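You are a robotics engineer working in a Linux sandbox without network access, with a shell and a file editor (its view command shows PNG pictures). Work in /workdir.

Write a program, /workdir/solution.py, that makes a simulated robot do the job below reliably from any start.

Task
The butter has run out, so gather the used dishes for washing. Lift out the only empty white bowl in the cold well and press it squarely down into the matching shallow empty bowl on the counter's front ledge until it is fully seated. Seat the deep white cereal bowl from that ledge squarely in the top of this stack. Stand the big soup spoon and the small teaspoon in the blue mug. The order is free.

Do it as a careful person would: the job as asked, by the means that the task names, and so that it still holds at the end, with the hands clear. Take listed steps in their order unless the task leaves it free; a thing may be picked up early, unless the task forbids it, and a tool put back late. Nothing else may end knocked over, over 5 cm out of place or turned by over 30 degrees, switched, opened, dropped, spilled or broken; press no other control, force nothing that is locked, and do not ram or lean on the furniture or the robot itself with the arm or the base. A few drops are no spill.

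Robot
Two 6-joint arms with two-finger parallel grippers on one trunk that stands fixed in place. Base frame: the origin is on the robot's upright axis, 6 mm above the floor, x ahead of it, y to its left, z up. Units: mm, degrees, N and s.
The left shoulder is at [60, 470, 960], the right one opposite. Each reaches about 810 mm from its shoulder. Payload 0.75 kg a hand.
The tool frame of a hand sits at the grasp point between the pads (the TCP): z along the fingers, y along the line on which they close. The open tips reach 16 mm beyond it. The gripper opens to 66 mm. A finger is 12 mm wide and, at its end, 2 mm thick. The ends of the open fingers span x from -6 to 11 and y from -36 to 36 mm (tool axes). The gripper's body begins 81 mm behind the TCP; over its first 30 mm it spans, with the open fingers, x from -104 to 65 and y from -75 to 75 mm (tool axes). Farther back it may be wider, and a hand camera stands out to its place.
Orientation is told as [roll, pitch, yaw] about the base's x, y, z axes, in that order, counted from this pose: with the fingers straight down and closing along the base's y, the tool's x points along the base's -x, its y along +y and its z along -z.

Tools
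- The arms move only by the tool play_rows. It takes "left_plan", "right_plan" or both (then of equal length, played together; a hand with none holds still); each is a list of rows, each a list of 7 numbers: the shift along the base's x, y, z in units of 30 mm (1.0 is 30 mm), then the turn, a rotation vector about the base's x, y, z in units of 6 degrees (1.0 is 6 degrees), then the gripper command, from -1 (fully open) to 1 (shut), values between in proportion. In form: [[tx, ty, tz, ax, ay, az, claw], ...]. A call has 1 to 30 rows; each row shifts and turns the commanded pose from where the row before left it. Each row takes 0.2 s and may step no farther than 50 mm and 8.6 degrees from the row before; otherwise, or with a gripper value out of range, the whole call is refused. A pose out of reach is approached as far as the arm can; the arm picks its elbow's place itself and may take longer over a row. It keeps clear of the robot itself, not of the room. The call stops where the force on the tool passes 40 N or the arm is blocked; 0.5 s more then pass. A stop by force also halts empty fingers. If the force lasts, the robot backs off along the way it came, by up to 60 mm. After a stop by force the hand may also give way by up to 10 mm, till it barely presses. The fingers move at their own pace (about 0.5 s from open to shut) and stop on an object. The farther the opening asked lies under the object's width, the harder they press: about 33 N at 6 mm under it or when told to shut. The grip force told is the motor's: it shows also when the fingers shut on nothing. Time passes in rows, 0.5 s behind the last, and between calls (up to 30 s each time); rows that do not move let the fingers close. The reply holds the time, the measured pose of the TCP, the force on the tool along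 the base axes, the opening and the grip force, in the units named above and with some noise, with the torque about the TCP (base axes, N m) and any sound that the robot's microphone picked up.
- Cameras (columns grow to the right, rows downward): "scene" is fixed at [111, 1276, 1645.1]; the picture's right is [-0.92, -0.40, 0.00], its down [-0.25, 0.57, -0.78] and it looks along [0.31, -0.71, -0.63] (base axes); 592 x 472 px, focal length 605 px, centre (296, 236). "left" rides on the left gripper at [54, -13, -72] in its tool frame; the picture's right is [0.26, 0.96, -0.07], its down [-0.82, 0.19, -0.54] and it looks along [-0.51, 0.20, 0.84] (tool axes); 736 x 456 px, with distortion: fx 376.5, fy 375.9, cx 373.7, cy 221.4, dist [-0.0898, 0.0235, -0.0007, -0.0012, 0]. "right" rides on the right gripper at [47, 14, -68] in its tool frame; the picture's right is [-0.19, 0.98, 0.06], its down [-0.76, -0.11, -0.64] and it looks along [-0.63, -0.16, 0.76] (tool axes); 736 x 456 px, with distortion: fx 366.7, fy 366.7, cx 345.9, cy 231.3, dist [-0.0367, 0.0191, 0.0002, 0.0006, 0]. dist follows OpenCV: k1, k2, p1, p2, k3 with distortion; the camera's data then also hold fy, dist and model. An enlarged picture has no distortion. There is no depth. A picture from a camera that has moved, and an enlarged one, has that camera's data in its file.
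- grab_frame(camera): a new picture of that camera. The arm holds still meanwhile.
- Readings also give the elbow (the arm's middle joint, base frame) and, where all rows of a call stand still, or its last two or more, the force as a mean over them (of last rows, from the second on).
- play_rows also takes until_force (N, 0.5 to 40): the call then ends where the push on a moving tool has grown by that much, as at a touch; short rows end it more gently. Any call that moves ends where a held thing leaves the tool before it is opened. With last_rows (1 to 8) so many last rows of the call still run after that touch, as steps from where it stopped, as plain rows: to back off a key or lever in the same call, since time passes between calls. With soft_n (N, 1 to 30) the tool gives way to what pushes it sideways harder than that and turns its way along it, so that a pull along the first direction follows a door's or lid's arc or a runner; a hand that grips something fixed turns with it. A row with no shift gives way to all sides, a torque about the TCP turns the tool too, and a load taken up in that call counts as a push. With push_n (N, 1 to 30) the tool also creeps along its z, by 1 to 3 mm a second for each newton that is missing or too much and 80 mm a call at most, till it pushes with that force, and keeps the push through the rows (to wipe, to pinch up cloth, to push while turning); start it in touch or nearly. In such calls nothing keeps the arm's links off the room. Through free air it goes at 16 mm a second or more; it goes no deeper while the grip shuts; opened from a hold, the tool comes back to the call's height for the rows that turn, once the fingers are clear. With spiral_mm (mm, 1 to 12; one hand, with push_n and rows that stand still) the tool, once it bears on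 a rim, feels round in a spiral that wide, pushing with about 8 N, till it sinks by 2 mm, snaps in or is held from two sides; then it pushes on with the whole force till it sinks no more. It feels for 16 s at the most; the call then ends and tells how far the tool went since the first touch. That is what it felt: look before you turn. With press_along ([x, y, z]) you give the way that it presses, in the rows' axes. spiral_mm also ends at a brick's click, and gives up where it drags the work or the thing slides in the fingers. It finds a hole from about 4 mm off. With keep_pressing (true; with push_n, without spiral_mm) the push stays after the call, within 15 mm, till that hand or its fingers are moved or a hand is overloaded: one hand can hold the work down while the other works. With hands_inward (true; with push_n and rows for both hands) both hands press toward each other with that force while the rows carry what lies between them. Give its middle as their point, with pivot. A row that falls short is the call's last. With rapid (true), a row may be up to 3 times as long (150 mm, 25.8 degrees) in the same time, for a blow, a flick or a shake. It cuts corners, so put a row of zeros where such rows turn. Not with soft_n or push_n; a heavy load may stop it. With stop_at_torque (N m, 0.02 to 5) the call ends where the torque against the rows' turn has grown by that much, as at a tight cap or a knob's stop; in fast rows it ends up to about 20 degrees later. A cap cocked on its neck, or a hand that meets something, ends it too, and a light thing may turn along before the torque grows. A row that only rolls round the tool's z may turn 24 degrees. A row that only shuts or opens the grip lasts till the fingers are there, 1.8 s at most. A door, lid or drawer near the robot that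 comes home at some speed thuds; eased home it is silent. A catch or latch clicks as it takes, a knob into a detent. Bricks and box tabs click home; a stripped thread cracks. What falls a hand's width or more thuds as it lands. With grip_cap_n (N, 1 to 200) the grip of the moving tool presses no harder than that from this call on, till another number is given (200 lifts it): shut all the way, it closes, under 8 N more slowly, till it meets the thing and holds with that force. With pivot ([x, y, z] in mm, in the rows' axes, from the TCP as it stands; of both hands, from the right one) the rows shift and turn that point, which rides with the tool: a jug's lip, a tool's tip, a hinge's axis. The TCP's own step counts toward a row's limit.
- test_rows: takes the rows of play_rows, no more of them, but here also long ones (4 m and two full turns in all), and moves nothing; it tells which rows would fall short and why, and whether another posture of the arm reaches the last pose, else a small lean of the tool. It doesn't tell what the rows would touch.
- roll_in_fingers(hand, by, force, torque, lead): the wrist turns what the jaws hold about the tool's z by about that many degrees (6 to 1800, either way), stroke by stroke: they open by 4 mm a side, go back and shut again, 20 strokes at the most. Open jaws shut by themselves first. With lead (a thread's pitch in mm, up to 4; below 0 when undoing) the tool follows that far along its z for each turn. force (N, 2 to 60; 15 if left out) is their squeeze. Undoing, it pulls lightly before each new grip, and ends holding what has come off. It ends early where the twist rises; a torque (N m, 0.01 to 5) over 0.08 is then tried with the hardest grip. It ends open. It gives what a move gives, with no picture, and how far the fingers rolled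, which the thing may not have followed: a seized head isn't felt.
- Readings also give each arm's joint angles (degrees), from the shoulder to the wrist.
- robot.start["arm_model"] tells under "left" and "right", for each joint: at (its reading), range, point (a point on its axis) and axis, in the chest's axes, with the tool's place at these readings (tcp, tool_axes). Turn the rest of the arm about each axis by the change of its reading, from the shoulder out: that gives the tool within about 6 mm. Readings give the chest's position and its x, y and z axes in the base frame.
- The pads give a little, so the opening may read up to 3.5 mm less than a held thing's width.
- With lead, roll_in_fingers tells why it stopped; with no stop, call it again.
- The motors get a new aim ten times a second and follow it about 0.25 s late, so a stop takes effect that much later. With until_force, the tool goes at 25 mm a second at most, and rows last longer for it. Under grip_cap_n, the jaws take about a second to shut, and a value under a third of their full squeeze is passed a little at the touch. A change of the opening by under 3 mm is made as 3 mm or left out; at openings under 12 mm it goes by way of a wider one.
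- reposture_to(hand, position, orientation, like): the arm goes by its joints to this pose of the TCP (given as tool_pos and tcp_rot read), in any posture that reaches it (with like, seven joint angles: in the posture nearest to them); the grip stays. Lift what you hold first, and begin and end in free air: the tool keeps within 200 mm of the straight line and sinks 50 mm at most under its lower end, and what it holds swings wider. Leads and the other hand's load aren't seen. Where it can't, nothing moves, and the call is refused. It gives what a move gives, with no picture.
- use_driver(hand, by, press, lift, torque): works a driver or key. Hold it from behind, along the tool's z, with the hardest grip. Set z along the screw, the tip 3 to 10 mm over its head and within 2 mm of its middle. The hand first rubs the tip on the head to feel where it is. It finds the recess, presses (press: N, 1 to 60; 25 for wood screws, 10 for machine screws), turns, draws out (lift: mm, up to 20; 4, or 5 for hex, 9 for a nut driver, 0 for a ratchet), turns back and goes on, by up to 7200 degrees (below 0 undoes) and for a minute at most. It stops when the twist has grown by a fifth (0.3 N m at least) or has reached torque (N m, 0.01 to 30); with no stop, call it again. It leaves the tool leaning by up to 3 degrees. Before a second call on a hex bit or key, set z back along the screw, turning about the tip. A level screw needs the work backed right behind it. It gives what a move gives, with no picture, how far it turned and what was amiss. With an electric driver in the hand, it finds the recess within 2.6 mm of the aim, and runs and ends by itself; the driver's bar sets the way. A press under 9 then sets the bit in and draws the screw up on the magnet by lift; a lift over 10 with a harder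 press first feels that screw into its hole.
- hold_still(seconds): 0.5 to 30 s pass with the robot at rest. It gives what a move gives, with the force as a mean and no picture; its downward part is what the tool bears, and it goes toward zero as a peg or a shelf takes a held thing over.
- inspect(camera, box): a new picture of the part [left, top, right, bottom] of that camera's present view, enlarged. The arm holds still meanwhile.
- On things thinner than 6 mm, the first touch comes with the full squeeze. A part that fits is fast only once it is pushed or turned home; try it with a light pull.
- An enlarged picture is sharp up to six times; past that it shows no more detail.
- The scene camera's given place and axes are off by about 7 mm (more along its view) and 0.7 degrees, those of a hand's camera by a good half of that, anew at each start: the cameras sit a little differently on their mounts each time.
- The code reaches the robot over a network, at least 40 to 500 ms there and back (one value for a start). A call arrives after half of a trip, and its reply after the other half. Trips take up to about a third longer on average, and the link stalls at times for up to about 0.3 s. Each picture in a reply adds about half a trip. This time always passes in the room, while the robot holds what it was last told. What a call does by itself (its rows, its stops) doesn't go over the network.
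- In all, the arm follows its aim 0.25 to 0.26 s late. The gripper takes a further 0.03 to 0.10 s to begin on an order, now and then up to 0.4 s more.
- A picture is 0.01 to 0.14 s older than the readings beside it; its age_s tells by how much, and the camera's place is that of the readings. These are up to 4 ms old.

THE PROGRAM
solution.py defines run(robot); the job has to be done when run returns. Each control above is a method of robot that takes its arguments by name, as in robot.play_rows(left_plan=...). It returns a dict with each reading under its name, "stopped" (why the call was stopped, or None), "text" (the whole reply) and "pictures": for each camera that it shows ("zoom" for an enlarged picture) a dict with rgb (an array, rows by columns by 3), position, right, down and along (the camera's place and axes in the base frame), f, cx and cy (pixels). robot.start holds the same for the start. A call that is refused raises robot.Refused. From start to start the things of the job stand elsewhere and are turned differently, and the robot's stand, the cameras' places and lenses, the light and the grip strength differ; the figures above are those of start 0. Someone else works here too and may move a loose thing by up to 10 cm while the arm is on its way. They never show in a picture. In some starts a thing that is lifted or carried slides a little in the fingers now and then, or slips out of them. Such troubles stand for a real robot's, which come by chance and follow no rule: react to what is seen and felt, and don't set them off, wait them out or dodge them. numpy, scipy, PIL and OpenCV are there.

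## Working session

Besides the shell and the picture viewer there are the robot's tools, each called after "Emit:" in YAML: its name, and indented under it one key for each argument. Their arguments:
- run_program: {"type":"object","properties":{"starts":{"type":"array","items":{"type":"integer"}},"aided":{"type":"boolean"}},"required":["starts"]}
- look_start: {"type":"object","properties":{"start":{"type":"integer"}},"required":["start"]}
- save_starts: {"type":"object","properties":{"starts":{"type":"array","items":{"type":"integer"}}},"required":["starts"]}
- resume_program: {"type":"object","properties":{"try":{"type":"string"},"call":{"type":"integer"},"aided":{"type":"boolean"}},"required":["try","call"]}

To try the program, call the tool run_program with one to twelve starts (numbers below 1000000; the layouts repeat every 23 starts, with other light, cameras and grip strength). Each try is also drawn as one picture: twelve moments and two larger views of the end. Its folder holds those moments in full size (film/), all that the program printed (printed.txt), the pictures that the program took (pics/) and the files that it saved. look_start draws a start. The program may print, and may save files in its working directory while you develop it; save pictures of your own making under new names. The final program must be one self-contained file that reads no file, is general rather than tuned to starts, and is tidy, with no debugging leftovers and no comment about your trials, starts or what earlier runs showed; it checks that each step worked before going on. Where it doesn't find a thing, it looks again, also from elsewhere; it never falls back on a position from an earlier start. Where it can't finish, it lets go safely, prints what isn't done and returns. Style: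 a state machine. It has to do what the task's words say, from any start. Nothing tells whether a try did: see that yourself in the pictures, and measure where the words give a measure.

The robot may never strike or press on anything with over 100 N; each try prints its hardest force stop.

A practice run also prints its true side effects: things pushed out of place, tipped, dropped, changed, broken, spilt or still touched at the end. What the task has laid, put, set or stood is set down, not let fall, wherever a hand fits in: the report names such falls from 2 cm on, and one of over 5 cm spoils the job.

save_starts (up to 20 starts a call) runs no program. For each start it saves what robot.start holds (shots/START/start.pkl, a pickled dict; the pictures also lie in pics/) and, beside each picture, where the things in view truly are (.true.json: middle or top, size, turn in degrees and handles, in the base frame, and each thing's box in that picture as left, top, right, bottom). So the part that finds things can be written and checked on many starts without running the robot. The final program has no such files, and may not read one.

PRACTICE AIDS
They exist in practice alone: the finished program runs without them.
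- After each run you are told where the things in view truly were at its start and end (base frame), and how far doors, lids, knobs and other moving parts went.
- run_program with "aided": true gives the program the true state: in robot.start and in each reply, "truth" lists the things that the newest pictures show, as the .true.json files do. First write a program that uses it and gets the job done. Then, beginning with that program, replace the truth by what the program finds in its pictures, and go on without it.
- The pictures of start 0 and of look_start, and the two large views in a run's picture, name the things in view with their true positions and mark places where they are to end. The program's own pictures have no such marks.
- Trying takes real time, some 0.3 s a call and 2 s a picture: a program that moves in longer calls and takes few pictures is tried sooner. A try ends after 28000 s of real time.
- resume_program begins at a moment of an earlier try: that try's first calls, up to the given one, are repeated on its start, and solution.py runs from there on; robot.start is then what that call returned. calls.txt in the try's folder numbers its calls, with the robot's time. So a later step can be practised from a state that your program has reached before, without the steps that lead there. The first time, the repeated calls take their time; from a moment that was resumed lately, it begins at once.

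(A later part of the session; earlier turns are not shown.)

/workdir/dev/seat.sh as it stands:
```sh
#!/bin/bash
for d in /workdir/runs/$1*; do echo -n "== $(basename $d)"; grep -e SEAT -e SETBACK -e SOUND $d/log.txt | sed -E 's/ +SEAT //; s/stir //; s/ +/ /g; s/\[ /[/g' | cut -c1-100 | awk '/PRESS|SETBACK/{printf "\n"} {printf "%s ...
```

Emit:
run_program:
  starts: [147,157,151,156,135,142,145,96]
  aided: true

```text
start 147: the program ran to its end; ended at 232 s after 124 calls; force stops 5, the hardest at 40 N; side effects: none; picture: runs/055_start147/film.png
truly, at the start (base frame, mm): butter bowl middle [748.0, 486.0, 794.0], turned -95.0 degrees; spare bowl top [562.0, 470.0, 909.0], turned -86.0 degrees; cereal bowl middle [612.0, 646.0, 937.0], turned 80.0 degrees; butter bowl top [748.0, 486.0, 775.0], turned -95.0 degrees; soup spoon middle [406.0, 224.0, 912.0], turned -99.0 degrees; teaspoon middle [538.0, 80.0, 910.0], turned 165.0 degrees; mug middle [537.0, 307.0, 950.0], turned -26.0 degrees; mug middle [578.0, -581.0, 950.0], turned -117.0 degrees; spare bowl middle [562.0, 470.0, 928.0], turned -86.0 degrees; tumbler middle [470.0, -730.0, 945.0], turned -97.0 degrees; fridge switch middle [341.0, 282.0, 795.0], turned to 10.0 degrees (shut -10.0, open 10.0); fridge thermostat middle [323.0, 198.0, 793.0], turned to -25.0 degrees (shut -75.0, open 75.0)
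truly, at the end (base frame, mm): butter bowl middle [571.0, 472.0, 936.0], turned -20.0 degrees; spare bowl top [571.0, 472.0, 909.0], turned -80.0 degrees; cereal bowl middle [570.0, 472.0, 952.0], turned 50.0 degrees; butter bowl top [571.0, 472.0, 917.0], turned -20.0 degrees; soup spoon middle [406.0, 224.0, 912.0], turned -99.0 degrees; teaspoon middle [538.0, 80.0, 910.0], turned 165.0 degrees; mug middle [537.0, 307.0, 950.0], turned -26.0 degrees; spare bowl middle [571.0, 472.0, 928.0], turned -80.0 degrees; mug middle [578.0, -581.0, 950.0], turned -117.0 degrees; tumbler middle [470.0, -730.0, 945.0], turned -97.0 degrees
truly, parts that move: fridge switch turns from -10 (shut) to 10 (open) degrees: 10 at the start, 10 to 10 on the way, 10 at the end; fridge thermostat turns from -75 (shut) to 75 (open) degrees: -25 at the start, -25 to -25 on the way, -25 at the end
All done.

start 157: the program ran to its end; ended at 223 s after 117 calls; force stops 2, the hardest at 40 N; side effects: none; picture: runs/055_start157/film.png
truly, at the start (base frame, mm): butter bowl middle [690.0, 643.0, 797.0], turned -87.0 degrees; spare bowl top [518.0, 607.0, 912.0], turned -78.0 degrees; cereal bowl middle [508.0, 803.0, 940.0], turned -88.0 degrees; butter bowl top [690.0, 643.0, 778.0], turned -87.0 degrees; soup spoon middle [341.0, 442.0, 916.0], turned -92.0 degrees; teaspoon middle [452.0, 169.0, 913.0], turned -78.0 degrees; tumbler middle [506.0, -586.0, 949.0], turned -93.0 degrees; tumbler middle [501.0, -696.0, 949.0], turned -93.0 degrees; mug middle [604.0, -431.0, 954.0], turned -113.0 degrees; cold well thermostat middle [325.0, 850.0, 796.0], turned to -25.0 degrees (shut -75.0, open 75.0); lid middle [459.0, -876.0, 1111.0], turned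 to -0.0 degrees (shut 0.0, open 82.0); orange juice paddle middle [693.0, -666.0, 1081.0], turned to -0.0 degrees (shut 0.0, open 22.0)
truly, at the end (base frame, mm): butter bowl middle [547.0, 610.0, 940.0], turned -160.0 degrees; spare bowl top [547.0, 610.0, 912.0], turned -80.0 degrees; cereal bowl middle [546.0, 610.0, 955.0], turned -64.0 degrees; butter bowl top [547.0, 610.0, 921.0], turned -160.0 degrees; soup spoon middle [341.0, 442.0, 916.0], turned -92.0 degrees; teaspoon middle [452.0, 169.0, 913.0], turned -78.0 degrees; mug middle [503.0, 425.0, 954.0], turned 172.0 degrees; tumbler middle [506.0, -586.0, 949.0], turned -93.0 degrees; spare bowl middle [547.0, 610.0, 931.0], turned -80.0 degrees; tumbler middle [501.0, -696.0, 949.0], turned -93.0 degrees; mug middle [604.0, -431.0, 954.0], turned -113.0 degrees; lid middle [459.0, -876.0, 1111.0], turned to -0.0 degrees (shut 0.0, open 82.0); orange juice paddle middle [693.0, -666.0, 1081.0], turned to -0.0 degrees (shut 0.0, open 22.0)
truly, parts that move: cold well thermostat turns from -75 (shut) to 75 (open) degrees: -25 at the start, -25 to -25 on the way, -25 at the end; lid turns from 0 (shut) to 82 (open) degrees: -0 at the start, -0 to -0 on the way, -0 at the end; orange juice paddle turns from 0 (shut) to 22 (open) degrees: -0 at the start, -0 to -0 on the way, -0 at the end
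Setback: the butter bowl can't be reached
Setback: the butter bowl can't be reached
Setback: the butter bowl can't be reached
Setback: the butter bowl can't be reached
Setback: the butter bowl can't be reached
All done.

start 151: the program ran to its end; ended at 197 s after 109 calls; force stops 1, the hardest at 40 N; side effects: none; picture: runs/055_start151/film.png
truly, at the start (base frame, mm): butter bowl middle [656.0, 171.0, 784.0], turned -85.0 degrees; spare bowl top [442.0, 135.0, 899.0], turned -86.0 degrees; cereal bowl middle [439.0, 309.0, 927.0], turned 28.0 degrees; butter bowl top [656.0, 171.0, 765.0], turned -85.0 degrees; soup spoon middle [348.0, -107.0, 902.0], turned 179.0 degrees; teaspoon middle [527.0, -257.0, 900.0], turned 94.0 degrees; spare bowl middle [442.0, 135.0, 918.0], turned -86.0 degrees; mug middle [502.0, -82.0, 941.0], turned 180.0 degrees; fridge switch middle [274.0, -82.0, 786.0], turned to 10.0 degrees (shut -10.0, open 10.0); fridge thermostat middle [268.0, -167.0, 783.0], turned to -25.0 degrees (shut -75.0, open 75.0); cold well thermostat middle [262.0, 353.0, 783.0], turned to -25.0 degrees (shut -75.0, open 75.0); foil lid middle [602.0, -19.0, 821.0], its own corners [[574.0, -23.0, 822.0], [612.0, -47.0, 830.0], [630.0, -14.0, 819.0], [593.0, 8.0, 813.0]], 100% lying open; cooling switch middle [268.0, 438.0, 786.0], turned to 10.0 degrees (shut -10.0, open 10.0); foil lid middle [620.0, 54.0, 819.0], its own corners [[599.0, 73.0, 812.0], [605.0, 28.0, 809.0], [641.0, 35.0, 825.0], [633.0, 78.0, 828.0]], 100% lying open; foil lid middle [621.0, 24.0, 825.0], its own corners [[597.0, 23.0, 809.0], [613.0, 6.0, 849.0], [646.0, 25.0, 840.0], [629.0, 41.0, 802.0]], 64% lying open
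truly, at the end (base frame, mm): butter bowl middle [470.0, 124.0, 926.0], turned -129.0 degrees; spare bowl top [470.0, 124.0, 899.0], turned -89.0 degrees; cereal bowl middle [470.0, 124.0, 942.0], turned 1.0 degrees; butter bowl top [470.0, 124.0, 908.0], turned -129.0 degrees; soup spoon middle [348.0, -107.0, 902.0], turned 179.0 degrees; teaspoon middle [527.0, -257.0, 900.0], turned 94.0 degrees; kitchen scale tare button middle [527.0, -507.0, 912.0], slid to -0.0 (shut 0.0, open 2.0); kitchen scale middle [629.0, -507.0, 902.0], turned -122.0 degrees; side plate middle [394.0, 840.0, 934.0], turned -94.0 degrees; side plate middle [394.0, 840.0, 928.0], turned -99.0 degrees; side plate middle [394.0, 840.0, 922.0], turned -87.0 degrees
truly, parts that move: fridge switch turns from -10 (shut) to 10 (open) degrees: 10 at the start, 10 to 10 on the way, 10 at the end; fridge thermostat turns from -75 (shut) to 75 (open) degrees: -25 at the start, -25 to -25 on the way, -25 at the end; cold well thermostat turns from -75 (shut) to 75 (open) degrees: -25 at the start, -25 to -25 on the way, -25 at the end; cooling switch turns from -10 (shut) to 10 (open) degrees: 10 at the start, 10 to 10 on the way, 10 at the end; canopy light switch turns from -10 (shut) to 10 (open) degrees: 10 at the start, 10 to 10 on the way, 10 at the end; kitchen scale tare button slides from 0 (shut) to 2 (open) mm: -0 at the start, -0 to -0 on the way, -0 at the end
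All done.

start 156: the program ran to its end; ended at 302 s after 154 calls; force stops 2, the hardest at 40 N; side effects: cream was pushed out of place; cream was pushed out of place; picture: runs/055_start156/film.png
truly, at the start (base frame, mm): butter bowl middle [636.0, -279.0, 798.0], turned -102.0 degrees; spare bowl top [400.0, -309.0, 913.0], turned -91.0 degrees; cereal bowl middle [446.0, -124.0, 941.0], turned 74.0 degrees; butter bowl top [636.0, -279.0, 779.0], turned -102.0 degrees; soup spoon middle [278.0, -509.0, 916.0], turned 107.0 degrees; mug top [451.0, -500.0, 914.0], turned 156.0 degrees; teaspoon middle [400.0, -704.0, 914.0], turned -57.0 degrees; side plate middle [472.0, 412.0, 948.0], turned -102.0 degrees; side plate middle [472.0, 413.0, 942.0], turned -107.0 degrees; side plate middle [472.0, 413.0, 935.0], turned -95.0 degrees; side plate middle [472.0, 413.0, 929.0], turned -94.0 degrees; side plate middle [472.0, 413.0, 923.0], turned -101.0 degrees; side plate middle [472.0, 413.0, 917.0], turned -114.0 degrees; mug middle [435.0, -492.0, 954.0], turned 156.0 degrees; spare bowl middle [400.0, -309.0, 932.0], turned -91.0 degrees; plate cupboard drawer middle [561.0, 453.0, 787.0], slid to 0.0 (shut 0.0, open 475.0)
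truly, at the end (base frame, mm): butter bowl middle [413.0, -294.0, 940.0], turned 12.0 degrees; spare bowl top [413.0, -294.0, 913.0], turned -88.0 degrees; cereal bowl middle [412.0, -294.0, 956.0], turned 52.0 degrees; butter bowl top [413.0, -294.0, 922.0], turned 12.0 degrees; soup spoon middle [278.0, -509.0, 916.0], turned 107.0 degrees; mug top [451.0, -500.0, 914.0], turned 156.0 degrees; teaspoon middle [400.0, -704.0, 914.0], turned -57.0 degrees; mug middle [435.0, -492.0, 954.0], turned 156.0 degrees; side plate middle [472.0, 412.0, 948.0], turned -102.0 degrees; side plate middle [472.0, 413.0, 942.0], turned -107.0 degrees; side plate middle [472.0, 413.0, 935.0], turned -95.0 degrees; side plate middle [472.0, 413.0, 929.0], turned -94.0 degrees; side plate middle [472.0, 413.0, 923.0], turned -101.0 degrees; side plate middle [472.0, 413.0, 917.0], turned -114.0 degrees; spare bowl middle [413.0, -294.0, 932.0], turned -88.0 degrees; foil lid middle [570.0, -466.0, 833.0], its own corners [[542.0, -468.0, 836.0], [577.0, -496.0, 839.0], [599.0, -464.0, 830.0], [564.0, -439.0, 828.0]], 100% lying open
truly, parts that move: plate cupboard drawer slides from 0 (shut) to 475 (open) mm: 0 at the start, 0 to 0 on the way, 0 at the end
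Setback: the right hand has lost its hold
All done.

start 135: the program ran to its end; ended at 260 s after 125 calls; force stops 4, the hardest at 40 N; side effects: none; picture: runs/055_start135/film.png
truly, at the start (base frame, mm): butter bowl middle [608.0, 589.0, 799.0], turned -89.0 degrees; spare bowl top [404.0, 543.0, 914.0], turned -87.0 degrees; cereal bowl middle [410.0, 727.0, 942.0], turned 173.0 degrees; butter bowl top [608.0, 589.0, 780.0], turned -89.0 degrees; soup spoon middle [319.0, 357.0, 917.0], turned 73.0 degrees; teaspoon middle [339.0, 189.0, 915.0], turned -95.0 degrees; spare bowl middle [404.0, 543.0, 933.0], turned -87.0 degrees; mug middle [436.0, 314.0, 955.0], turned -108.0 degrees; foil lid middle [572.0, 394.0, 835.0], its own corners [[544.0, 387.0, 837.0], [584.0, 366.0, 844.0], [600.0, 400.0, 834.0], [561.0, 419.0, 827.0]], 100% lying open; foil lid middle [588.0, 437.0, 839.0], its own corners [[564.0, 434.0, 824.0], [581.0, 419.0, 864.0], [613.0, 441.0, 855.0], [595.0, 454.0, 817.0]], 64% lying open; foil lid middle [585.0, 467.0, 833.0], its own corners [[563.0, 485.0, 827.0], [572.0, 440.0, 824.0], [607.0, 450.0, 840.0], [596.0, 492.0, 842.0]], 100% lying open; cream cheese portion middle [592.0, 431.0, 835.0], turned -38.0 degrees; foil lid middle [601.0, 399.0, 836.0], its own corners [[592.0, 383.0, 858.0], [612.0, 423.0, 852.0], [611.0, 415.0, 814.0], [591.0, 377.0, 821.0]], 21% lying open; cream cheese portion middle [609.0, 395.0, 836.0], turned 62.0 degrees; foil lid middle [592.0, 429.0, 819.0], its own corners [[564.0, 421.0, 819.0], [603.0, 405.0, 836.0], [620.0, 437.0, 820.0], [582.0, 451.0, 804.0]], 100% lying open; foil lid middle [628.0, 426.0, 834.0], its own corners [[629.0, 455.0, 833.0], [612.0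, 421.0, 808.0], [627.0, 397.0, 835.0], [644.0, 431.0, 858.0]], 69% lying open
truly, at the end (base frame, mm): butter bowl middle [417.0, 545.0, 941.0], turned -43.0 degrees; spare bowl top [417.0, 545.0, 914.0], turned -83.0 degrees; cereal bowl middle [417.0, 545.0, 957.0], turned 137.0 degrees; butter bowl top [417.0, 545.0, 922.0], turned -43.0 degrees; soup spoon middle [319.0, 357.0, 917.0], turned 73.0 degrees; teaspoon middle [339.0, 189.0, 915.0], turned -95.0 degrees; spare bowl middle [417.0, 545.0, 933.0], turned -83.0 degrees; mug middle [436.0, 314.0, 955.0], turned -108.0 degrees; tumbler middle [574.0, -659.0, 957.0], turned -85.0 degrees; mug middle [651.0, -492.0, 955.0], turned -105.0 degrees; foil lid middle [572.0, 394.0, 835.0], its own corners [[544.0, 387.0, 837.0], [584.0, 366.0, 844.0], [600.0, 400.0, 833.0], [561.0, 419.0, 827.0]], 100% lying open; foil lid middle [588.0, 438.0, 839.0], its own corners [[564.0, 435.0, 824.0], [581.0, 419.0, 863.0], [613.0, 440.0, 854.0], [595.0, 455.0, 817.0]], 65% lying open; foil lid middle [585.0, 467.0, 833.0], its own corners [[563.0, 485.0, 827.0], [572.0, 440.0, 824.0], [607.0, 450.0, 840.0], [596.0, 492.0, 842.0]], 100% lying open; cream cheese portion middle [588.0, 468.0, 826.0], turned -76.0 degrees; kitchen scale tare button middle [586.0, -228.0, 927.0], slid to -0.0 (shut 0.0, open 2.0); foil lid middle [601.0, 399.0, 836.0], its own corners [[592.0, 383.0, 858.0], [613.0, 423.0, 852.0], [611.0, 415.0, 814.0], [591.0, 377.0, 821.0]], 22% lying open
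truly, parts that move: kitchen scale tare button slides from 0 (shut) to 2 (open) mm: -0 at the start, -0 to -0 on the way, -0 at the end
Setback: the left hand has lost its hold
All done.

start 142: the program ran to its end; ended at 201 s after 121 calls; force stops 3, the hardest at 40 N; side effects: none; picture: runs/055_start142/film.png
truly, at the start (base frame, mm): butter bowl middle [715.0, 315.0, 800.0], turned -91.0 degrees; spare bowl top [500.0, 294.0, 915.0], turned -97.0 degrees; cereal bowl middle [518.0, 474.0, 943.0], turned 100.0 degrees; butter bowl top [715.0, 315.0, 781.0], turned -91.0 degrees; soup spoon middle [368.0, 107.0, 919.0], turned 78.0 degrees; mug top [523.0, 62.0, 916.0], turned 82.0 degrees; teaspoon middle [543.0, -170.0, 917.0], turned 108.0 degrees; spare bowl middle [500.0, 294.0, 934.0], turned -97.0 degrees; mug middle [525.0, 80.0, 957.0], turned 82.0 degrees; fridge switch middle [318.0, 93.0, 802.0], turned to 10.0 degrees (shut -10.0, open 10.0); glass cupboard drawer middle [486.0, -531.0, 789.0], slid to 0.0 (shut 0.0, open 475.0); cold well thermostat middle [343.0, 527.0, 800.0], turned to -25.0 degrees (shut -75.0, open 75.0)
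truly, at the end (base frame, mm): butter bowl middle [512.0, 288.0, 943.0], turned -39.0 degrees; cereal bowl middle [512.0, 289.0, 958.0], turned -89.0 degrees; soup spoon middle [368.0, 107.0, 919.0], turned 78.0 degrees; mug top [523.0, 62.0, 916.0], turned 82.0 degrees; teaspoon middle [543.0, -170.0, 917.0], turned 108.0 degrees; spare bowl middle [512.0, 288.0, 934.0], turned -99.0 degrees; glass cupboard drawer middle [486.0, -531.0, 789.0], slid to 0.0 (shut 0.0, open 475.0)
truly, parts that move: fridge switch turns from -10 (shut) to 10 (open) degrees: 10 at the start, 10 to 10 on the way, 10 at the end; glass cupboard drawer slides from 0 (shut) to 475 (open) mm: 0 at the start, 0 to 0 on the way, 0 at the end; cold well thermostat turns from -75 (shut) to 75 (open) degrees: -25 at the start, -25 to -25 on the way, -25 at the end
All done.

start 145: the program ran to its end; ended at 249 s after 129 calls; force stops 1, the hardest at 40 N; side effects: none; picture: runs/055_start145/film.png
truly, at the start (base frame, mm): butter bowl middle [617.0, -295.0, 798.0], turned -94.0 degrees; spare bowl top [460.0, -340.0, 913.0], turned -15.0 degrees; cereal bowl middle [456.0, -135.0, 941.0], turned -128.0 degrees; butter bowl top [617.0, -295.0, 779.0], turned -94.0 degrees; soup spoon middle [256.0, -448.0, 917.0], turned 93.0 degrees; teaspoon middle [353.0, -819.0, 914.0], turned 141.0 degrees; mug middle [418.0, -534.0, 955.0], turned -74.0 degrees; side plate middle [443.0, 364.0, 948.0], turned -156.0 degrees; side plate middle [443.0, 365.0, 942.0], turned -161.0 degrees; side plate middle [443.0, 364.0, 936.0], turned -150.0 degrees; side plate middle [443.0, 364.0, 930.0], turned -149.0 degrees; side plate middle [444.0, 364.0, 924.0],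 turned -155.0 degrees; side plate middle [443.0, 365.0, 917.0], turned -169.0 degrees; spare bowl middle [460.0, -340.0, 932.0], turned -15.0 degrees; side plate middle [675.0, 477.0, 917.0], turned -94.0 degrees; foil lid middle [561.0, -489.0, 835.0], its own corners [[532.0, -491.0, 837.0], [568.0, -518.0, 844.0], [590.0, -486.0, 833.0], [554.0, -462.0, 827.0]], 100% lying open
truly, at the end (base frame, mm): butter bowl middle [471.0, -329.0, 941.0], turned 85.0 degrees; spare bowl top [471.0, -329.0, 913.0], turned -15.0 degrees; cereal bowl middle [469.0, -329.0, 956.0], turned 45.0 degrees; butter bowl top [471.0, -329.0, 922.0], turned 85.0 degrees; soup spoon middle [256.0, -448.0, 917.0], turned 93.0 degrees; teaspoon middle [353.0, -819.0, 914.0], turned 141.0 degrees; mug middle [418.0, -534.0, 955.0], turned -74.0 degrees; side plate middle [443.0, 364.0, 948.0], turned -156.0 degrees; side plate middle [443.0, 365.0, 942.0], turned -161.0 degrees; side plate middle [443.0, 364.0, 936.0], turned -150.0 degrees; side plate middle [443.0, 364.0, 930.0], turned -149.0 degrees; side plate middle [444.0, 364.0, 924.0], turned -155.0 degrees; side plate middle [443.0, 365.0, 917.0], turned -169.0 degrees; spare bowl middle [471.0, -329.0, 932.0], turned -15.0 degrees; foil lid middle [561.0, -489.0, 835.0], its own corners [[532.0, -491.0, 837.0], [568.0, -518.0, 844.0], [590.0, -486.0, 833.0], [554.0, -462.0, 827.0]], 100% lying open; foil lid middle [583.0, -448.0, 839.0], its own corners [[559.0, -447.0, 824.0], [573.0, -465.0, 863.0], [608.0, -448.0, 854.0], [593.0, -432.0, 817.0]], 64% lying open
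truly, parts that move: plate cupboard drawer slides from 0 (shut) to 475 (open) mm: 0 at the start, 0 to 0 on the way, 0 at the end
All done.

start 96: the program ran to its end; ended at 241 s after 147 calls; force stops 3, the hardest at 40 N; side effects: none; picture: runs/055_start96/film.png
truly, at the start (base frame, mm): butter bowl middle [715.0, 315.0, 800.0], turned -91.0 degrees; spare bowl top [500.0, 294.0, 915.0], turned -97.0 degrees; cereal bowl middle [518.0, 474.0, 943.0], turned 100.0 degrees; butter bowl top [715.0, 315.0, 781.0], turned -91.0 degrees; soup spoon middle [368.0, 107.0, 919.0], turned 78.0 degrees; mug top [523.0, 62.0, 916.0], turned 82.0 degrees; teaspoon middle [543.0, -170.0, 917.0], turned 108.0 degrees; spare bowl middle [500.0, 294.0, 934.0], turned -97.0 degrees; mug middle [525.0, 80.0, 957.0], turned 82.0 degrees; fridge switch middle [318.0, 93.0, 802.0], turned to 10.0 degrees (shut -10.0, open 10.0); glass cupboard drawer middle [486.0, -531.0, 789.0], slid to 0.0 (shut 0.0, open 475.0); cold well thermostat middle [343.0, 527.0, 800.0], turned to -25.0 degrees (shut -75.0, open 75.0)
truly, at the end (base frame, mm): butter bowl middle [504.0, 295.0, 943.0], turned -34.0 degrees; spare bowl top [504.0, 295.0, 915.0], turned -94.0 degrees; cereal bowl middle [503.0, 296.0, 958.0], turned -114.0 degrees; butter bowl top [504.0, 295.0, 924.0], turned -34.0 degrees; soup spoon middle [368.0, 107.0, 919.0], turned 78.0 degrees; mug top [523.0, 62.0, 916.0], turned 82.0 degrees; teaspoon middle [543.0, -170.0, 917.0], turned 108.0 degrees; spare bowl middle [504.0, 295.0, 934.0], turned -94.0 degrees; glass cupboard drawer middle [486.0, -531.0, 789.0], slid to 0.0 (shut 0.0, open 475.0)
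truly, parts that move: fridge switch turns from -10 (shut) to 10 (open) degrees: 10 at the start, 10 to 10 on the way, 10 at the end; glass cupboard drawer slides from 0 (shut) to 475 (open) mm: 0 at the start, 0 to 0 on the way, 0 at the end; cold well thermostat turns from -75 (shut) to 75 (open) degrees: -25 at the start, -25 to -25 on the way, -25 at the end; cooling switch turns from -10 (shut) to 10 (open) degrees: 10 at the start, 10 to 10 on the way, 10 at the end
Setback: the cereal bowl is not seen where it was
All done.
```

```bash
cd /workdir && dev/seat.sh 055
```

```text
== 055_start135
SETBACK Setback('the left hand has lost its hold'); 
PRESS b lean1 z940.0 th0/8t0 base[405 543]y-84; z940.2 th0/8t0 base[410 542]y-84; z940.2 th0/8t0 base[412 543]y-83; 
PRESS c lean1 z948.5 th0/8t0 C[0 0 16]t0 base[412 543]y-84; z948.5 th0/8t0 C[0 0 16]t0 base[414 543]y-83; z948.6 th0/8t0 C[0 0 16]t0 base[417 545]y-83; 
== 055_start142
PRESS b lean1 z941.2 th0/9t0 base[491 296]y-97; z941.5 th0/9t0 base[496 295]y-97; z941.4 th0/9t0 base[501 294]y-98; 
PRESS c lean1 z949.4 th0/9t0 C[0 0 15]t0 base[501 294]y-98; z949.5 th0/9t0 C[0 0 15]t0 base[510 289]y-99; z949.5 th0/9t0 C[0 1 15]t0 base[512 288]y-99; 
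== 055_start145
PRESS b lean1 z939.5 th0/9t1 base[457 -336]y-15; z939.4 th0/9t0 base[460 -336]y-15; z939.4 th0/9t0 base[463 -335]y-15; 
PRESS c lean1 z947.3 th0/9t0 C[1 1 15]t0 base[463 -335]y-16; z947.3 th0/9t0 C[-1 0 15]t0 base[469 -332]y-16; z947.3 th0/9t0 C[-2 0 15]t0 base[471 -329]y-15; 
== 055_start147
PRESS b lean1 z936.4 th0/8t0 base[559 471]y-82; z936.3 th0/8t0 base[562 471]y-82; z936.4 th0/8t0 base[564 472]y-82; 
PRESS c lean3 z943.9 th0/8t0 C[0 -1 16]t0 base[564 473]y-83; z943.9 th0/8t0 C[0 0 16]t0 base[570 472]y-82; z943.9 th0/8t0 C[-1 0 16]t0 base[571 472]y-80; 
== 055_start151
PRESS b lean1 z926.8 th-9/11t2 base[444 137]y-85; z926.1 th-6/10t0 base[448 136]y-86; z925.6 th-4/10t0 base[451 135]y-86; z924.4 th0/8t0 base[452 137]y-86; z924.4 th0/8t0 base[455 135]y-86; 
PRESS c lean3 z932.4 th0/8t0 C[0 0 16]t0 base[455 135]y-86; z932.4 th0/8t0 C[-1 0 16]t0 base[463 129]y-88; z932.4 th0/8t0 C[0 0 16]t0 base[470 124]y-89; 
== 055_start156
SETBACK Setback('the right hand has lost its hold'); 
PRESS b lean1 z938.8 th0/8t0 base[399 -305]y-86; z939.1 th0/8t0 base[406 -301]y-86; z939.0 th0/8t0 base[410 -296]y-88; 
PRESS c lean1 z946.7 th0/8t0 C[0 -1 16]t0 base[409 -297]y-88; z946.8 th0/8t0 C[-1 0 16]t0 base[412 -295]y-88; z946.8 th0/8t0 C[-1 0 16]t0 base[413 -294]y-88; 
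== 055_start157
SETBACK Setback("the butter bowl can't be reached"); 
SETBACK Setback("the butter bowl can't be reached"); 
SETBACK Setback("the butter bowl can't be reached"); 
SETBACK Setback("the butter bowl can't be reached"); 
SETBACK Setback("the butter bowl can't be reached"); 
PRESS b lean2 z940.7 th4/11t2 base[518 607]y-77; z939.0 th0/9t0 base[529 607]y-77; z939.2 th0/9t0 base[538 608]y-78; 
PRESS c lean3 z947.3 th0/9t0 C[0 0 15]t0 base[538 608]y-78; z947.5 th0/9t0 C[-1 0 15]t0 base[542 609]y-79; z947.4 th0/9t0 C[-1 0 15]t0 base[547 610]y-80; 
== 055_start96
PRESS b lean1 z943.9 th0/9t1 base[492 299]y-94; z943.3 th0/9t0 base[494 297]y-94; z943.3 th0/9t0 base[496 297]y-94; 
SETBACK Setback('the cereal bowl is not seen where it was'); 
PRESS c lean1 z950.8 th0/9t0 C[0 -1 15]t0 base[496 297]y-94; z951.2 th0/9t0 C[-1 0 15]t0 base[501 295]y-94; z951.2 th0/9t0 C[-1 0 15]t0 base[504 295]y-94; 
```

```bash
cd /workdir && grep -v -e "^     play" runs/055_start157/log.txt | cut -c1-210 | sed -n 1,95p | grep -v -e "sight" -e quality
```

```text
STATE look_round  call 0 t 0 cpu 0
  food [array([0., 0.]), array([   4. , -163.4])] wall 84
  ERR shal1 [ 3.3 -4.  -1. ] cere1 [ 3.7 -3.4  0.6] butt1 [ 4.5 -5.4 -1.9] blue1 [ 2.4 -5.7  0. ] counter 905.8
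STATE find_bowl butter bowl call 19 t 34.1 cpu 4
SETBACK Setback("the butter bowl can't be reached")
STATE recover butter bowl call 21 t 37.8 cpu 6
STATE find_bowl butter bowl call 21 t 37.8 cpu 6
SETBACK Setback("the butter bowl can't be reached")
STATE recover butter bowl call 23 t 41.7 cpu 7
STATE find_bowl butter bowl call 23 t 41.7 cpu 7
SETBACK Setback("the butter bowl can't be reached")
STATE recover butter bowl call 25 t 44.9 cpu 9
STATE find_bowl butter bowl call 25 t 44.9 cpu 9
SETBACK Setback("the butter bowl can't be reached")
STATE recover butter bowl call 27 t 48.1 cpu 11
STATE find_bowl butter bowl call 27 t 48.1 cpu 11
SETBACK Setback("the butter bowl can't be reached")
STATE recover butter bowl call 29 t 51.3 cpu 12
STATE find_bowl butter bowl call 29 t 51.3 cpu 12
  ERR shal1 [ 1.1 -1.4  1.5] cere1 [ 0.4 -1.   3.3] butt1 [-0.2 -0.  -0.1] blue1 [ 1.5 -3.   2.5] counter 908.4
  GRASP left -3 clear 6 [739.3 586.7 818.8] fingers [-0.   0.5 -0.9] q [  9.9  69.4  23.8  -2.4  61.5 -30.4] turns [-33.4 -30.1] relay None
STATE take_bowl butter bowl call 31 t 54.8 cpu 14
  still scene True 0.79 0.55 [ 1.4 -0.4 -0.3]
  eased -0.8 [-22.4  -2.8   5.8]
STATE carry_bowl butter bowl call 46 t 84.1 cpu 14
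  TRUE butter bowl [511.0, 610.0, 992.0] moved [-179.  -33.  195.] yaw -151.0 tilt 8 z [954.0, 1030.0]
  HELD pic butter bowl err [ 7.8 -4.2 14.4] in tool [-12.6   6.5  -9.2] tilt 0.6 8
  held_bowl (array([ 7.5, -1.9,  7.8]), np.float64(9.3)) stack seen True
  ERR shal1 [ 1.1 -1.3  1.5] cere1 [ 0.4 -1.   3.3] blue1 [ 1.5 -3.   2.5] counter 908.4
  HELD end butter bowl err [ 1.2 -0.2  5. ] in tool [-2.6  2.6 -3.7] tilt 8.7 8
STATE nest_bowl butter bowl call 52 t 94.6 cpu 15
STATE square_bowl butter bowl call 61 t 108.1 cpu 15
  TRUE butter bowl [518.0, 606.0, 942.0] moved [  7.  -4. -50.] yaw -152.0 tilt 2 z [914.0, 969.0]
  top tilt [-0.8  1.8] true 2
STATE press_bowl butter bowl call 63 t 111.5 cpu 16
  SEAT PRESS b lean2 z940.7 th4/11t2 base[518 607]y-77
  pressed 18 at 0.9
  TRUE butter bowl [529.0, 607.0, 940.0] moved [10.  1. -2.] yaw -157.0 tilt 0 z [915.0, 965.0]
  TRUE spare bowl [529.0, 607.0, 931.0] moved [11.  0.  0.] yaw -77.0 tilt 0 z [906.0, 956.0]
  SEAT stir z939.0 th0/9t0 base[529 607]y-77
  TRUE butter bowl [538.0, 608.0, 940.0] moved [9. 1. 0.] yaw -158.0 tilt 0 z [915.0, 965.0]
  TRUE spare bowl [538.0, 608.0, 931.0] moved [9. 1. 0.] yaw -78.0 tilt 0 z [906.0, 956.0]
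  SEAT stir z939.2 th0/9t0 base[538 608]y-78
  top tilt [-0.1  0.2] true 0
STATE find_bowl cereal bowl call 76 t 144.6 cpu 17
  ERR cere1 [-0.1 -0.4  3.9] butt3 [0.8 1.2 2.7] blue1 [ 1.4 -1.4  2.9] counter 908.9
  GRASP left 33 clear 40 [458.6 852.  968.4] fingers [ 0.2 -0.2 -0.9] q [ 49.   45.7  39.  -15.3  97.6   4.7] turns [ 0. -0.] relay None
STATE take_bowl cereal bowl call 78 t 150.0 cpu 19
  still scene True 1.00 0.81 [-0.3  0.2  0. ]
  eased -2.6 [23.9 27.5  6.6]
STATE carry_bowl cereal bowl call 89 t 166.5 cpu 19
  TRUE cereal bowl [540.0, 603.0, 1023.0] moved [  32. -200.   83.] yaw -63.0 tilt 3 z [985.0, 1061.0]
  HELD pic cereal bowl err [-1.1  5.3  0.2] in tool [-4.8  2.2 -1. ] tilt 0.3 3
  held_bowl (array([ 6.9, -3.6,  0.6]), np.float64(2.3)) stack seen True
  ERR butt3 [0.9 1.1 2.8] blue1 [ 1.4 -1.4  2.9] counter 908.9
  HELD end cereal bowl err [ 0.8 -1.1  0.8] in tool [ 0.8 -1.2 -0.4] tilt 2.2 3
STATE nest_bowl cereal bowl call 93 t 171.9 cpu 20
STATE square_bowl cereal bowl call 102 t 185.4 cpu 20
  TRUE cereal bowl [538.0, 608.0, 955.0] moved [ -2.   5. -68.] yaw -63.0 tilt 0 z [921.0, 989.0]
  top tilt [ 0.4 -0.1] true 0
STATE press_bowl cereal bowl call 104 t 188.8 cpu 21
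  SEAT PRESS c lean3 z947.3 th0/9t0 C[ 0  0 15]t0 base[538 608]y-78
  pressed 18 at 0.7
  TRUE butter bowl [542.0, 609.0, 940.0] moved [4. 1. 0.] yaw -159.0 tilt 0 z [915.0, 965.0]
  TRUE cereal bowl [541.0, 609.0, 955.0] moved [3. 1. 0.] yaw -64.0 tilt 0 z [921.0, 989.0]
  TRUE spare bowl [542.0, 609.0, 931.0] moved [4. 1. 0.] yaw -79.0 tilt 0 z [906.0, 956.0]
  SEAT stir z947.5 th0/9t0 C[-1  0 15]t0 base[542 609]y-79
  TRUE butter bowl [547.0, 610.0, 940.0] moved [5. 1. 0.] yaw -160.0 tilt 0 z [915.0, 965.0]
  TRUE cereal bowl [546.0, 610.0, 955.0] moved [5. 1. 0.] yaw -64.0 tilt 0 z [921.0, 989.0]
```

```bash
cd /workdir && awk '/STATE find_bowl/{f=1} /STATE square_bowl/{exit} f' runs/055_start156/log.txt | grep -v -e "sight" | sed -E 's/ +/ /g' | cut -c1-190
```

```text
STATE find_bowl butter bowl call 23 t 43.1 cpu 4
 play 24 r 11 at [ 548.3 -307. 1015.4] err [-1.4 -1.9 1. ] [-0.1 -0.2 0.1] F [-22.5 -7.2 -8.4] bend 44 gap 66.0 
 ERR shal2 [-2.8 -2.9 4.3] cere2 [-2.3 -2.7 6. ] butt1 [-2.9 -2.8 2.8] blue1 [-4. -3.2 5.5] counter 912.2
 GRASP right 21 clear 30 [ 690.7 -328.8 822.6] fingers [-0.2 0.5 -0.9] q [ 12.3 61.5 36.4 2. 65. 139.4] turns [-22.4 -27. ] relay None
STATE take_bowl butter bowl call 25 t 47.4 cpu 6
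 play 26 r 25 at [ 690.9 -327.4 975.4] err [0.2 1.4 2.8] [-0.4 -0.6 -0. ] F [-12.2 -3.7 0.6] bend 22 gap 40.0 
 play 27 r 3 at [ 690.4 -328.2 932.3] err [-0.3 0.6 -0.3] [ 0.4 0.2 -0.2] F [-31.1 -6. -4.6] bend 19 gap 40.0 
 play 28 r 2 at [ 690.6 -329.5 894.9] err [-0.1 -0.8 -2.7] [-0.2 0.5 0. ] F [-23.3 -4.9 -0.5] bend 20 gap 40.0 
 play 29 r 2 at [ 692. -329.4 872.8] err [ 1.3 -0.6 5.2] [ 0. -1. -0.] F [4.9 0. 5.9] bend 21 gap 40.0 
 still scene True 0.80 1.00 [-0.2 -0.3 -0.6]
 play 31 r 2 at [ 690. -329.8 841.2] err [-0.7 -1.1 -1.4] [-0.2 0.3 -0.1] F [ 0.6 -0.2 4.7] bend 23 gap 40.0 
 play 32 r 1 at [ 690.3 -327.8 826. ] err [-0.4 1. -2.6] [0.3 0.4 0.1] F [7.2 1.4 4. ] bend 24 gap 40.0 
 play 33 r 1 at [ 690.6 -328.6 821.5] err [-0.1 0.2 -1.1] [0. 0.2 0.1] F [19.6 4.7 2.9] bend 25 gap 40.0 
 eased -4.1 [19.6 4.7 2.9]
 play 34 r 0 at [ 690.1 -327.2 821.5] err F [28.3 5.6 4.7] bend 26 gap 18.4 
 play 35 r 3 at [ 690.5 -323.4 854.7] err [0.4 3.8 8.2] [ 0.3 -0.4 -0. ] F [-5.1 -0.4 -1.1] bend 22 gap 7.1 
 play 36 r 3 at [ 691. -331.7 883.7] err [ 0.9 -4.5 2.2] [-0.4 -0.4 -0.1] F [-25.5 -5.5 -3.7] bend 18 gap 6.7 
 play 37 r 5 at [ 688.8 -331.3 896.2] err [ -1.3 -4.2 -45.3] [-1.1 3.3 0. ] F [-2.3 0. 1.4] bend 18 gap 3.2 stopped in row 5 (right hand): FORCE at 40 N 
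 play 38 r 13 at [ 698.4 -330.5 927.4] err [ 0.8 -0.7 -3.7] [-0.4 0.1 0.2] F [10.6 2.5 2.8] bend 30 gap 3.2 
 play 39 r 2 at [ 689.8 -327.5 945.7] err [-0.3 -0.3 4.2] [ 0.2 -0.5 -0. ] F [-31.9 -6.9 -7.5] bend 18 gap 3.2 
 play 40 r 6 at [ 689.8 -326.4 957.6] err [ -0.2 0.7 -53.9] [-1.1 6.1 -0.3] F [-31.6 -6.9 -9.5] bend 19 gap 3.2 stopped in row 4 (right hand): FORCE at 40 N 
 play 41 r 13 at [ 696.5 -325.6 977.1] err [ 1.8 0.4 -16. ] [-0.3 1.2 0. ] F [24. 5.4 2.5] bend 31 gap 3.2 
 play 42 r 3 at [ 689.3 -326.6 1029.8] err [-0.7 0.6 18.3] [ 0.3 -1.5 0.1] F [-30.2 -6.1 -11.4] bend 21 gap 3.2 
STATE carry_bowl butter bowl call 42 t 79.6 cpu 6
 STOPPED stopped in row 14 (right hand): the held thing left the tool; the commanded pose is now the measured one
 play 43 r 31 at [ 586.6 -311.3 1087.5] err [252.2 -34.5 12. ] [ 52.3 -28.8 -121. ] F [15.6 5.5 9.9] bend 34 gap 0.0 SLIP
SETBACK Setback('the right hand has lost its hold')
STATE recover butter bowl call 43 t 83.8 cpu 6
STATE find_bowl butter bowl call 43 t 83.8 cpu 6
 ERR shal2 [-2.8 -2.9 4.3] cere2 [-2.3 -2.7 6. ] blue1 [-4. -3.2 5.5] counter 912.2
 GRASP right 21 clear 30 [ 690.7 -328.8 822.6] fingers [-0.2 0.5 -0.9] q [ 12.3 61.5 36.4 2. 65. 139.4] turns [-22.4 -27. ] relay None
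STATE find_fallen_bowl butter bowl call 43 t 83.8 cpu 6
 play 44 r 16 at [ 300. -469.3 1169.5] err [0. 0.6 9.6] [ 1.2 0.2 -0.2] F [11.1 1.5 8. ] bend 77 gap 0.0 
 TRUE butter bowl [665.0, -305.0, 798.0] moved [ 29. -26. 0.] yaw -24.0 tilt 0 z [773.0, 823.0]
 play 46 r 17 at [ 558.3 -277.7 994.1] err [-2.5 -2. 1.3] [-0.1 0.1 -0.2] F [-23.6 -10.3 -7.7] bend 37 gap 65.8 
 play 48 r 6 at [ 590.6 -398.9 996.2] err [ 0.4 0.5 -0.1] [-0.2 -0.5 -0.3] F [-28.1 1.8 -7.2] bend 32 gap 65.8 
 FALLEN True [ 664.6 -309.9 821. ] 0.8 {'name': 'butter bowl', 'centre': [665.0, -305.0, 798.0], 'size': [147.0, 145.0, 50.0], 'yaw': -24.0, 'tilt': 0, 'foot_top_z': [773.0, 823.0]}
 GRASP right 21 clear 30 [ 690.7 -328.8 822.6] fingers [-0.2 0.5 -0.9] q [ 12.5 61.4 36.2 1.8 65.3 139.6] turns [-22.4 -27. ] relay None
STATE find_bowl butter bowl call 49 t 100.4 cpu 22
 play 50 r 4 at [ 578.2 -326.7 1008.7] err [ 1. 0.3 -3.9] [ 0.1 0.5 -0. ] F [14. 2.3 -0.2] bend 32 gap 65.8 
 ERR shal2 [-1.3 -3. -0. ] cere2 [-0.7 -2.6 1.8] butt3 [-0.4 -4.9 -1.9] FALLEN centre [ 664.6 -310. 796.4] tilt 0 blue1 [-3. -4. 1.3] counter 908.0
 GRASP right 21 clear 29 [ 683.9 -238.8 817.1] fingers [ 0.4 -0.5 -0.8] q [ 26.6 64.5 34. -22.7 61.2 46.1] turns [22.9 -5.8] relay None
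STATE take_bowl butter bowl call 51 t 113.8 cpu 24
 play 52 r 8 at [ 684.3 -238.9 970.7] err [ 0.4 -0.1 3.6] [ 0.3 -0.3 -0. ] F [4.6 1.8 3.9] bend 15 gap 39.8 
 play 53 r 3 at [ 683.4 -237.8 929.8] err [-0.5 1. 2.7] [-0.1 -0.2 0.4] F [4.5 2.4 5.5] bend 20 gap 39.8 
 play 54 r 2 at [ 684.3 -237.4 892.5] err [0.4 1.4 0.4] [-0.2 0. -0.2] F [4.2 2.6 5.5] bend 19 gap 39.8 
 play 55 r 2 at [ 682.2 -239.1 859.7] err [-1.8 -0.3 -2.3] [-0.1 0.1 0. ] F [-27.3 -12.9 1. ] bend 20 gap 39.8 
 still scene True 0.94 0.68 [-0.9 -0.1 -0.6]
 play 57 r 2 at [ 684.6 -239.2 839. ] err [ 0.7 -0.4 2. ] [0.2 0.2 0.2] F [4.5 3.5 5.2] bend 21 gap 39.8 
 play 58 r 1 at [ 684.9 -240.1 823.1] err [ 1. -1.3 0. ] [ 0.3 -0.2 -0.3] F [4.4 2. 5. ] bend 22 gap 39.8 
 play 59 r 1 at [ 683.4 -239.8 813.5] err [-0.6 -1. -3.6] [-0.1 0.4 -0.3] F [0.3 0.3 4.5] bend 22 gap 39.8 
 eased -6.6 [0.3 0.3 4.5]
 play 60 r 0 at [ 684.6 -240.3 814.6] err F [6.6 4.2 7.3] bend 22 gap 15.0 
 play 61 r 3 at [ 685.5 -243.1 840.9] err [ 0.9 -2.8 1.3] [ 0.4 0. -0.7] F [ 3.6 0.3 -3.8] bend 20 gap 6.2 
 play 62 r 3 at [ 681.2 -235.6 865.4] err [-3.4 4.6 -9.2] [ 0.9 0.9 -0.5] F [ 1.2 0. -8.2] bend 16 gap 4.8 
 play 63 r 6 at [ 684.5 -240. 929.1] err [-0.1 0.3 -5.5] [-0.6 0.7 -0.2] F [ -0.2 -1. -10.2] bend 15 gap 4.6 
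 play 64 r 7 at [ 685.8 -240.1 1000.7] err [ 1.2 0.2 -3.9] [-0.1 0.1 0.2] F [ 4.5 1.3 -9.2] bend 16 gap 4.6 
STATE carry_bowl butter bowl call 64 t 134.2 cpu 24
 play 65 r 15 at [ 380.4 -243.6 1079. ] err [ 0. 0.2 10.6] [ 1. -0.1 0.5] F [11.3 11.9 0.3] bend 87 gap 4.1 
 play 66 r 3 at [ 379. -244.1 1042.2] err [-1.4 -0.4 3.9] [ 0.6 -0.2 -0.1] F [1.3 0.8 4.2] bend 93 gap 4.1 
 play 67 r 2 at [ 380.6 -243.6 1020.5] err [0.2 0.2 0.2] [ 0.1 -0.2 -0.1] F [0.7 0.2 3.9] bend 96 gap 4.1 
 TRUE butter bowl [405.0, -307.0, 999.0] moved [-260. -2. 201.] yaw 12.0 tilt 1 z [973.0, 1026.0]
 HELD pic butter bowl err [-6.2 -4.8 3.1] in tool [ 5.6 -3.9 -4.9] tilt 0.2 1
 held_bowl (array([-4.4, 2.3, 4. ]), np.float64(1.2)) stack seen True
 ERR shal2 [-1.3 -3. -0.1] cere2 [-0.6 -2.7 1.8] blue1 [-2.9 -4. 1.3] counter 908.0
 HELD end butter bowl err [-1.4 -2.1 0.9] in tool [ 1.6 -1.8 -1.1] tilt 1.0 1
STATE nest_bowl butter bowl call 68 t 141.2 cpu 25
 play 69 r 1 at [ 375.9 -246.5 1010.6] err [ 0.5 0.3 -3.3] [-0.6 0.3 -0.2] F [ 9.6 12.5 -2.1] bend 99 gap 4.1 
 play 70 r 1 at [ 375.2 -246.5 1000.6] err [-0.2 0.2 1.7] [ 0.3 -0.2 0.1] F [4.5 8.6 0.6] bend 101 gap 4.1 
 play 71 r 1 at [ 373.7 -246.6 988.2] err [-1.7 0.1 1.3] [0.4 0. 0.4] F [-0.6 1.2 3.7] bend 102 gap 4.1 
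 play 72 r 1 at [ 375.9 -248. 978.9] err [ 0.5 -1.3 -0. ] [-0.2 -0.1 0. ] F [-0.1 1.5 4.9] bend 103 gap 4.1 
 play 73 r 1 at [ 376.4 -247.2 973.4] err [ 1. -0.5 0.5] [-0.2 -0.1 -0.2] F [1.6 1.1 4.4] bend 103 gap 4.1 
 play 74 r 1 at [ 376.1 -246.9 970.1] err [ 0.7 -0.2 1.2] [-0.2 -0.4 -0.3] F [1.1 1.3 6.1] bend 104 gap 4.1 
 play 75 r 0 at [ 376.6 -247.6 970.2] err F [ 1.4 -0.5 1.6] bend 104 gap 13.8 
 play 76 r 9 at [ 346.4 -236.2 1006.1] err [-0.7 -0.2 -2.8] [-0.3 0.6 0.5] F [ 1.7 0.2 -8.2] bend 101 gap 14.0 
 play 77 r 5 at [ 346.2 -235.5 1055.4] err [-0.2 0.7 -0.8] [ 0. 0.1 -0.1] F [ 1.2 2.1 -8.7] bend 94 gap 14.0 
```

```bash
cd /workdir && sed -n '/def things/,/def shoot/p;/def map_out/,/def held_bowl/p' src/g_room.py; sed -n '/^class Counter/,$p' src/e_world.py; sed -n '/^def well_edge/,/^def mug_handle/p' src/g_room.py; for d in runs/0[2-5]*_start{19,42,65,88,111,134,157}; do echo "$d $(grep -c "can't be reached" $d/printed.txt) $(grep -m1 -o 'wall.*' $d/log.txt 2>/dev/null) $(grep -m1 GRASP $d/log.txt 2>/dev/null| cut -c1-170)"; done 2>/dev/null; grep -c "can't be reached" runs/0[2-5]*/printed.txt | grep -v ":0"
```

```text
    def things(self):
        """The shapes of the loose things, by name."""
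        things = {dish.name: Drum(dish.rim, dish.shape.radius) for dish in self.known}
        things.update({spoon.name: spoon.rod for spoon in self.spoons if spoon.pose})
        if self.mug.known and self.handle is not None:
            for down in (22, 45, 66):
                root = self.mug.rim - UP * down + self.handle * (MUG.radius + 12)
                things["handle", down] = Rod(root, root + self.handle * 13, 15)
        return {**things, **self.others}

    def obstacles(self, side=None):
        """The things and the counter and, for the arm on one side, the other arm."""
        obstacles = {**self.things(), "counter": self.counter or Drum(self.on_counter(UP), 5000)}
        for other in self.arms.values():
            if side and other.side != side:
                _, elbow, wrist = other.kinematics.chain(other.told_joints)
                obstacles.update(arm=Rod(elbow, wrist, 50), hand=Rod(wrist, other.told.apply([0, 0, -80]), 120))
        return obstacles

    def shoot(self, camera, box=None):
    def map_out(self):
        """Finds the dishes, the well's edge and the mug's handle."""
        self.seek_dishes(self.dishes)
        for dish in self.dishes:
            self.observe(self.zoom(dish.rim, dish.shape.radius + 45), [dish], 60, 25)
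        self.tell_bowls_apart()
        well = self.zoom(self.butter.rim, 240)
        pictures = self.calibrate(self.use(self.nearest_arm(self.butter.rim)))
        if self.tell_bowls_apart():
            for picture in pictures:
                self.observe(picture, [self.base, self.cereal])
        for dish in self.on_ledge:
            dish.expect(dish.pose, dish.shape.height, 0.7)
        self.butter.expect(self.butter.pose, WELL_GUESS + SHALLOW.height, 2.5)
        self.survey.solve()
        for picture in (well, *pictures):
            picture.pose = self.survey.camera_pose(picture)
        self.counter = Counter(*well_edge([p.without([dish.hull for dish in self.on_ledge]) for p in pictures],
                                          self.on_counter(self.butter.rim),
                                          self.butter.rim - (self.base.rim + self.cereal.rim) / 2))
        self.handle = mug_handle(pictures, self.mug)
        self.spot_food(well)

    def spot_food(self, picture):
        """Notes the heaped bowls round the butter bowl, and the trays at its foot."""
        rim = self.butter.rim
        self.others["food"] = Drum(rim - UP * 10, 1000)
        picture = self.unhidden(self.butter, picture).without([self.butter.hull])
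        heaps = [(score, other.p) for score, other in ring_candidates(picture, SHALLOW, rim, 230, 2, 4)
                 if 1.9 < norm(other.p - rim) / SHALLOW.radius < 3.2 and self.counter.beyond_edge(other.p) > 50
                 and not is_empty(picture, SHALLOW, other)]
        for k, (score, other) in enumerate(heaps):
            if score > max(0.2, 0.8 * heaps[0][0]):
                self.others["heaped bowl", k] = Drum(other + UP * 35, SHALLOW.radius)

    def held_bowl(self, arm, shape, held):
class Counter(namedtuple("Counter", "edge inward")):
    """The top with its well: a point on the well's near edge, and the way across that edge."""

    LEDGE_DEPTH = 290
    WELL_SIDE = 300

    @property
    def along(self):
        return np.cross(UP, self.inward)

    @property
    def tiles(self):
        """Squares that cover the ledge along the well."""
        tile = np.array([[2, 0], [2, 40], [-150, 0], [-150, 40]])
        return [self.edge + (tile + [0, y]) @ [self.inward, self.along] for y in range(-240, 240, 40)]

    def beyond_edge(self, points):
        return (points - self.edge) @ self.inward

    def over_well(self, points):
        return np.minimum(self.beyond_edge(points), self.WELL_SIDE - np.abs((points - self.edge) @ self.along))

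    def bears(self, points):
        """Whether the top lies under these points, give or take a little."""
        return (self.over_well(points) < 15) & (self.beyond_edge(points) > -self.LEDGE_DEPTH - 25)

    def distance(self, points):
        inside, above = self.over_well(points), points[..., 2] - self.edge[2]
        return np.where(inside > 0, np.hypot(inside, np.maximum(above, 0)), np.maximum(above, inside))


def well_edge(pictures, middle, inward):
    """The well's near edge, where the dark ledge ends: a point on it and the way across."""
    angle, distance = bearing(inward), 130.0
    shades = [np.log(blur(picture.rgb.mean(2), 1.0) + 10) for picture in pictures]
    for angles, distances, step in ((np.arange(-45, 46, 1.5), np.arange(-70, 100, 3.0), 5.0),
                                    (np.arange(-2, 2.1, 0.25), np.arange(-6, 6.1, 0.5), 1.2)):
        ways = heading(angle + angles)[:, None, None]
        feet = middle - ways * (distance + distances)[:, None, None]
        lines = feet + np.cross(UP, ways) * np.arange(-250, 251, 10.0)[:, None]
        score, count = 0, 1
        for picture, shade in zip(pictures, shades):
            before, beyond = lines - ways * step, lines + ways * step
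            seen = picture.sees(before) & picture.sees(beyond) & (((feet - picture.pose.p) * ways).sum(-1) > 0)
            rise = np.clip(picture.sample(shade, beyond) - picture.sample(shade, before), -1.5, 1.5)
            score, count = score + (rise * seen).sum(2), count + seen.sum(2)
        best = np.unravel_index(score.argmax(), score.shape)
        if score[best] < 0.3 * count[best] + 5:
            raise Setback("the well's edge is not seen")
        angle, distance = angle + angles[best[0]], distance + distances[best[1]]
    return middle - heading(angle) * distance, heading(angle)


def mug_handle(pictures, mug):
runs/0[2-5]*_start19   
runs/0[2-5]*_start42   
runs/021_start65 0 wall 82   GRASP left -5 clear 5 [717.5 714.2 813.7] fingers [ 0.4 -0.5 -0.8] q [21.6 67.8 29.6 -9.5 52.4 49.9] turns [37.2 -9.6] relay None
runs/032_start88 0 wall 82   GRASP left 3 clear 11 [741.4 594.5 820.9] fingers [-0.1  0.5 -0.9] q [  8.2  69.1  24.    5.2  60.2 133.3] turns [-24.7 -38.5] relay None
runs/033_start88 0 wall 82   GRASP left 3 clear 11 [741.4 594.7 820.8] fingers [-0.1  0.5 -0.9] q [  8.2  69.1  24.1   5.2  60.1 133.3] turns [-24.7 -38.5] relay None
runs/034_start88 0 wall 82   GRASP left 3 clear 10 [741.6 594.5 820.7] fingers [-0.1  0.5 -0.9] q [  8.7  69.4  23.4   3.4  60.5 137.9] turns [-27.4 -36. ] relay None
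runs/039_start88 0 wall 82   GRASP left 3 clear 13 [739.4 592.4 821.2] fingers [-0.2  0.4 -0.9] q [  7.9  69.1  23.7   6.1  61.3 125.2] turns [-18.6 -44.5] relay None
runs/025_start111 0  
runs/026_start111 0 wall 84   GRASP left -1 clear 7 [721.7 706.8 815.6] fingers [ 0.3 -0.5 -0.8] q [20.9 68.2 28.1 -6.  53.3 54.3] turns [ 40.1 -15.9] relay None
runs/028_start111 0 wall 85   GRASP left -1 clear 7 [719.8 707.5 815.6] fingers [ 0.4 -0.5 -0.8] q [21.  67.3 30.1 -6.1 52.3 49.1] turns [ 39.2 -10.8] relay None
runs/035_start111 0 wall 84   GRASP left -0 clear 8 [721.5 706.5 818.6] fingers [ 0.4 -0.6 -0.7] q [21.2 67.3 30.  -8.  52.2 49.5] turns [38.4 -9.7] relay None
runs/042_start134 0  
runs/050_start157 4  
runs/055_start157 5 wall 84   GRASP left -3 clear 6 [739.3 586.7 818.8] fingers [-0.   0.5 -0.9] q [  9.9  69.4  23.8  -2.4  61.5 -30.4] turns [-33.4 -30.1] relay None
runs/046_start59/printed.txt:5
runs/050_start157/printed.txt:4
runs/055_start157/printed.txt:5
```

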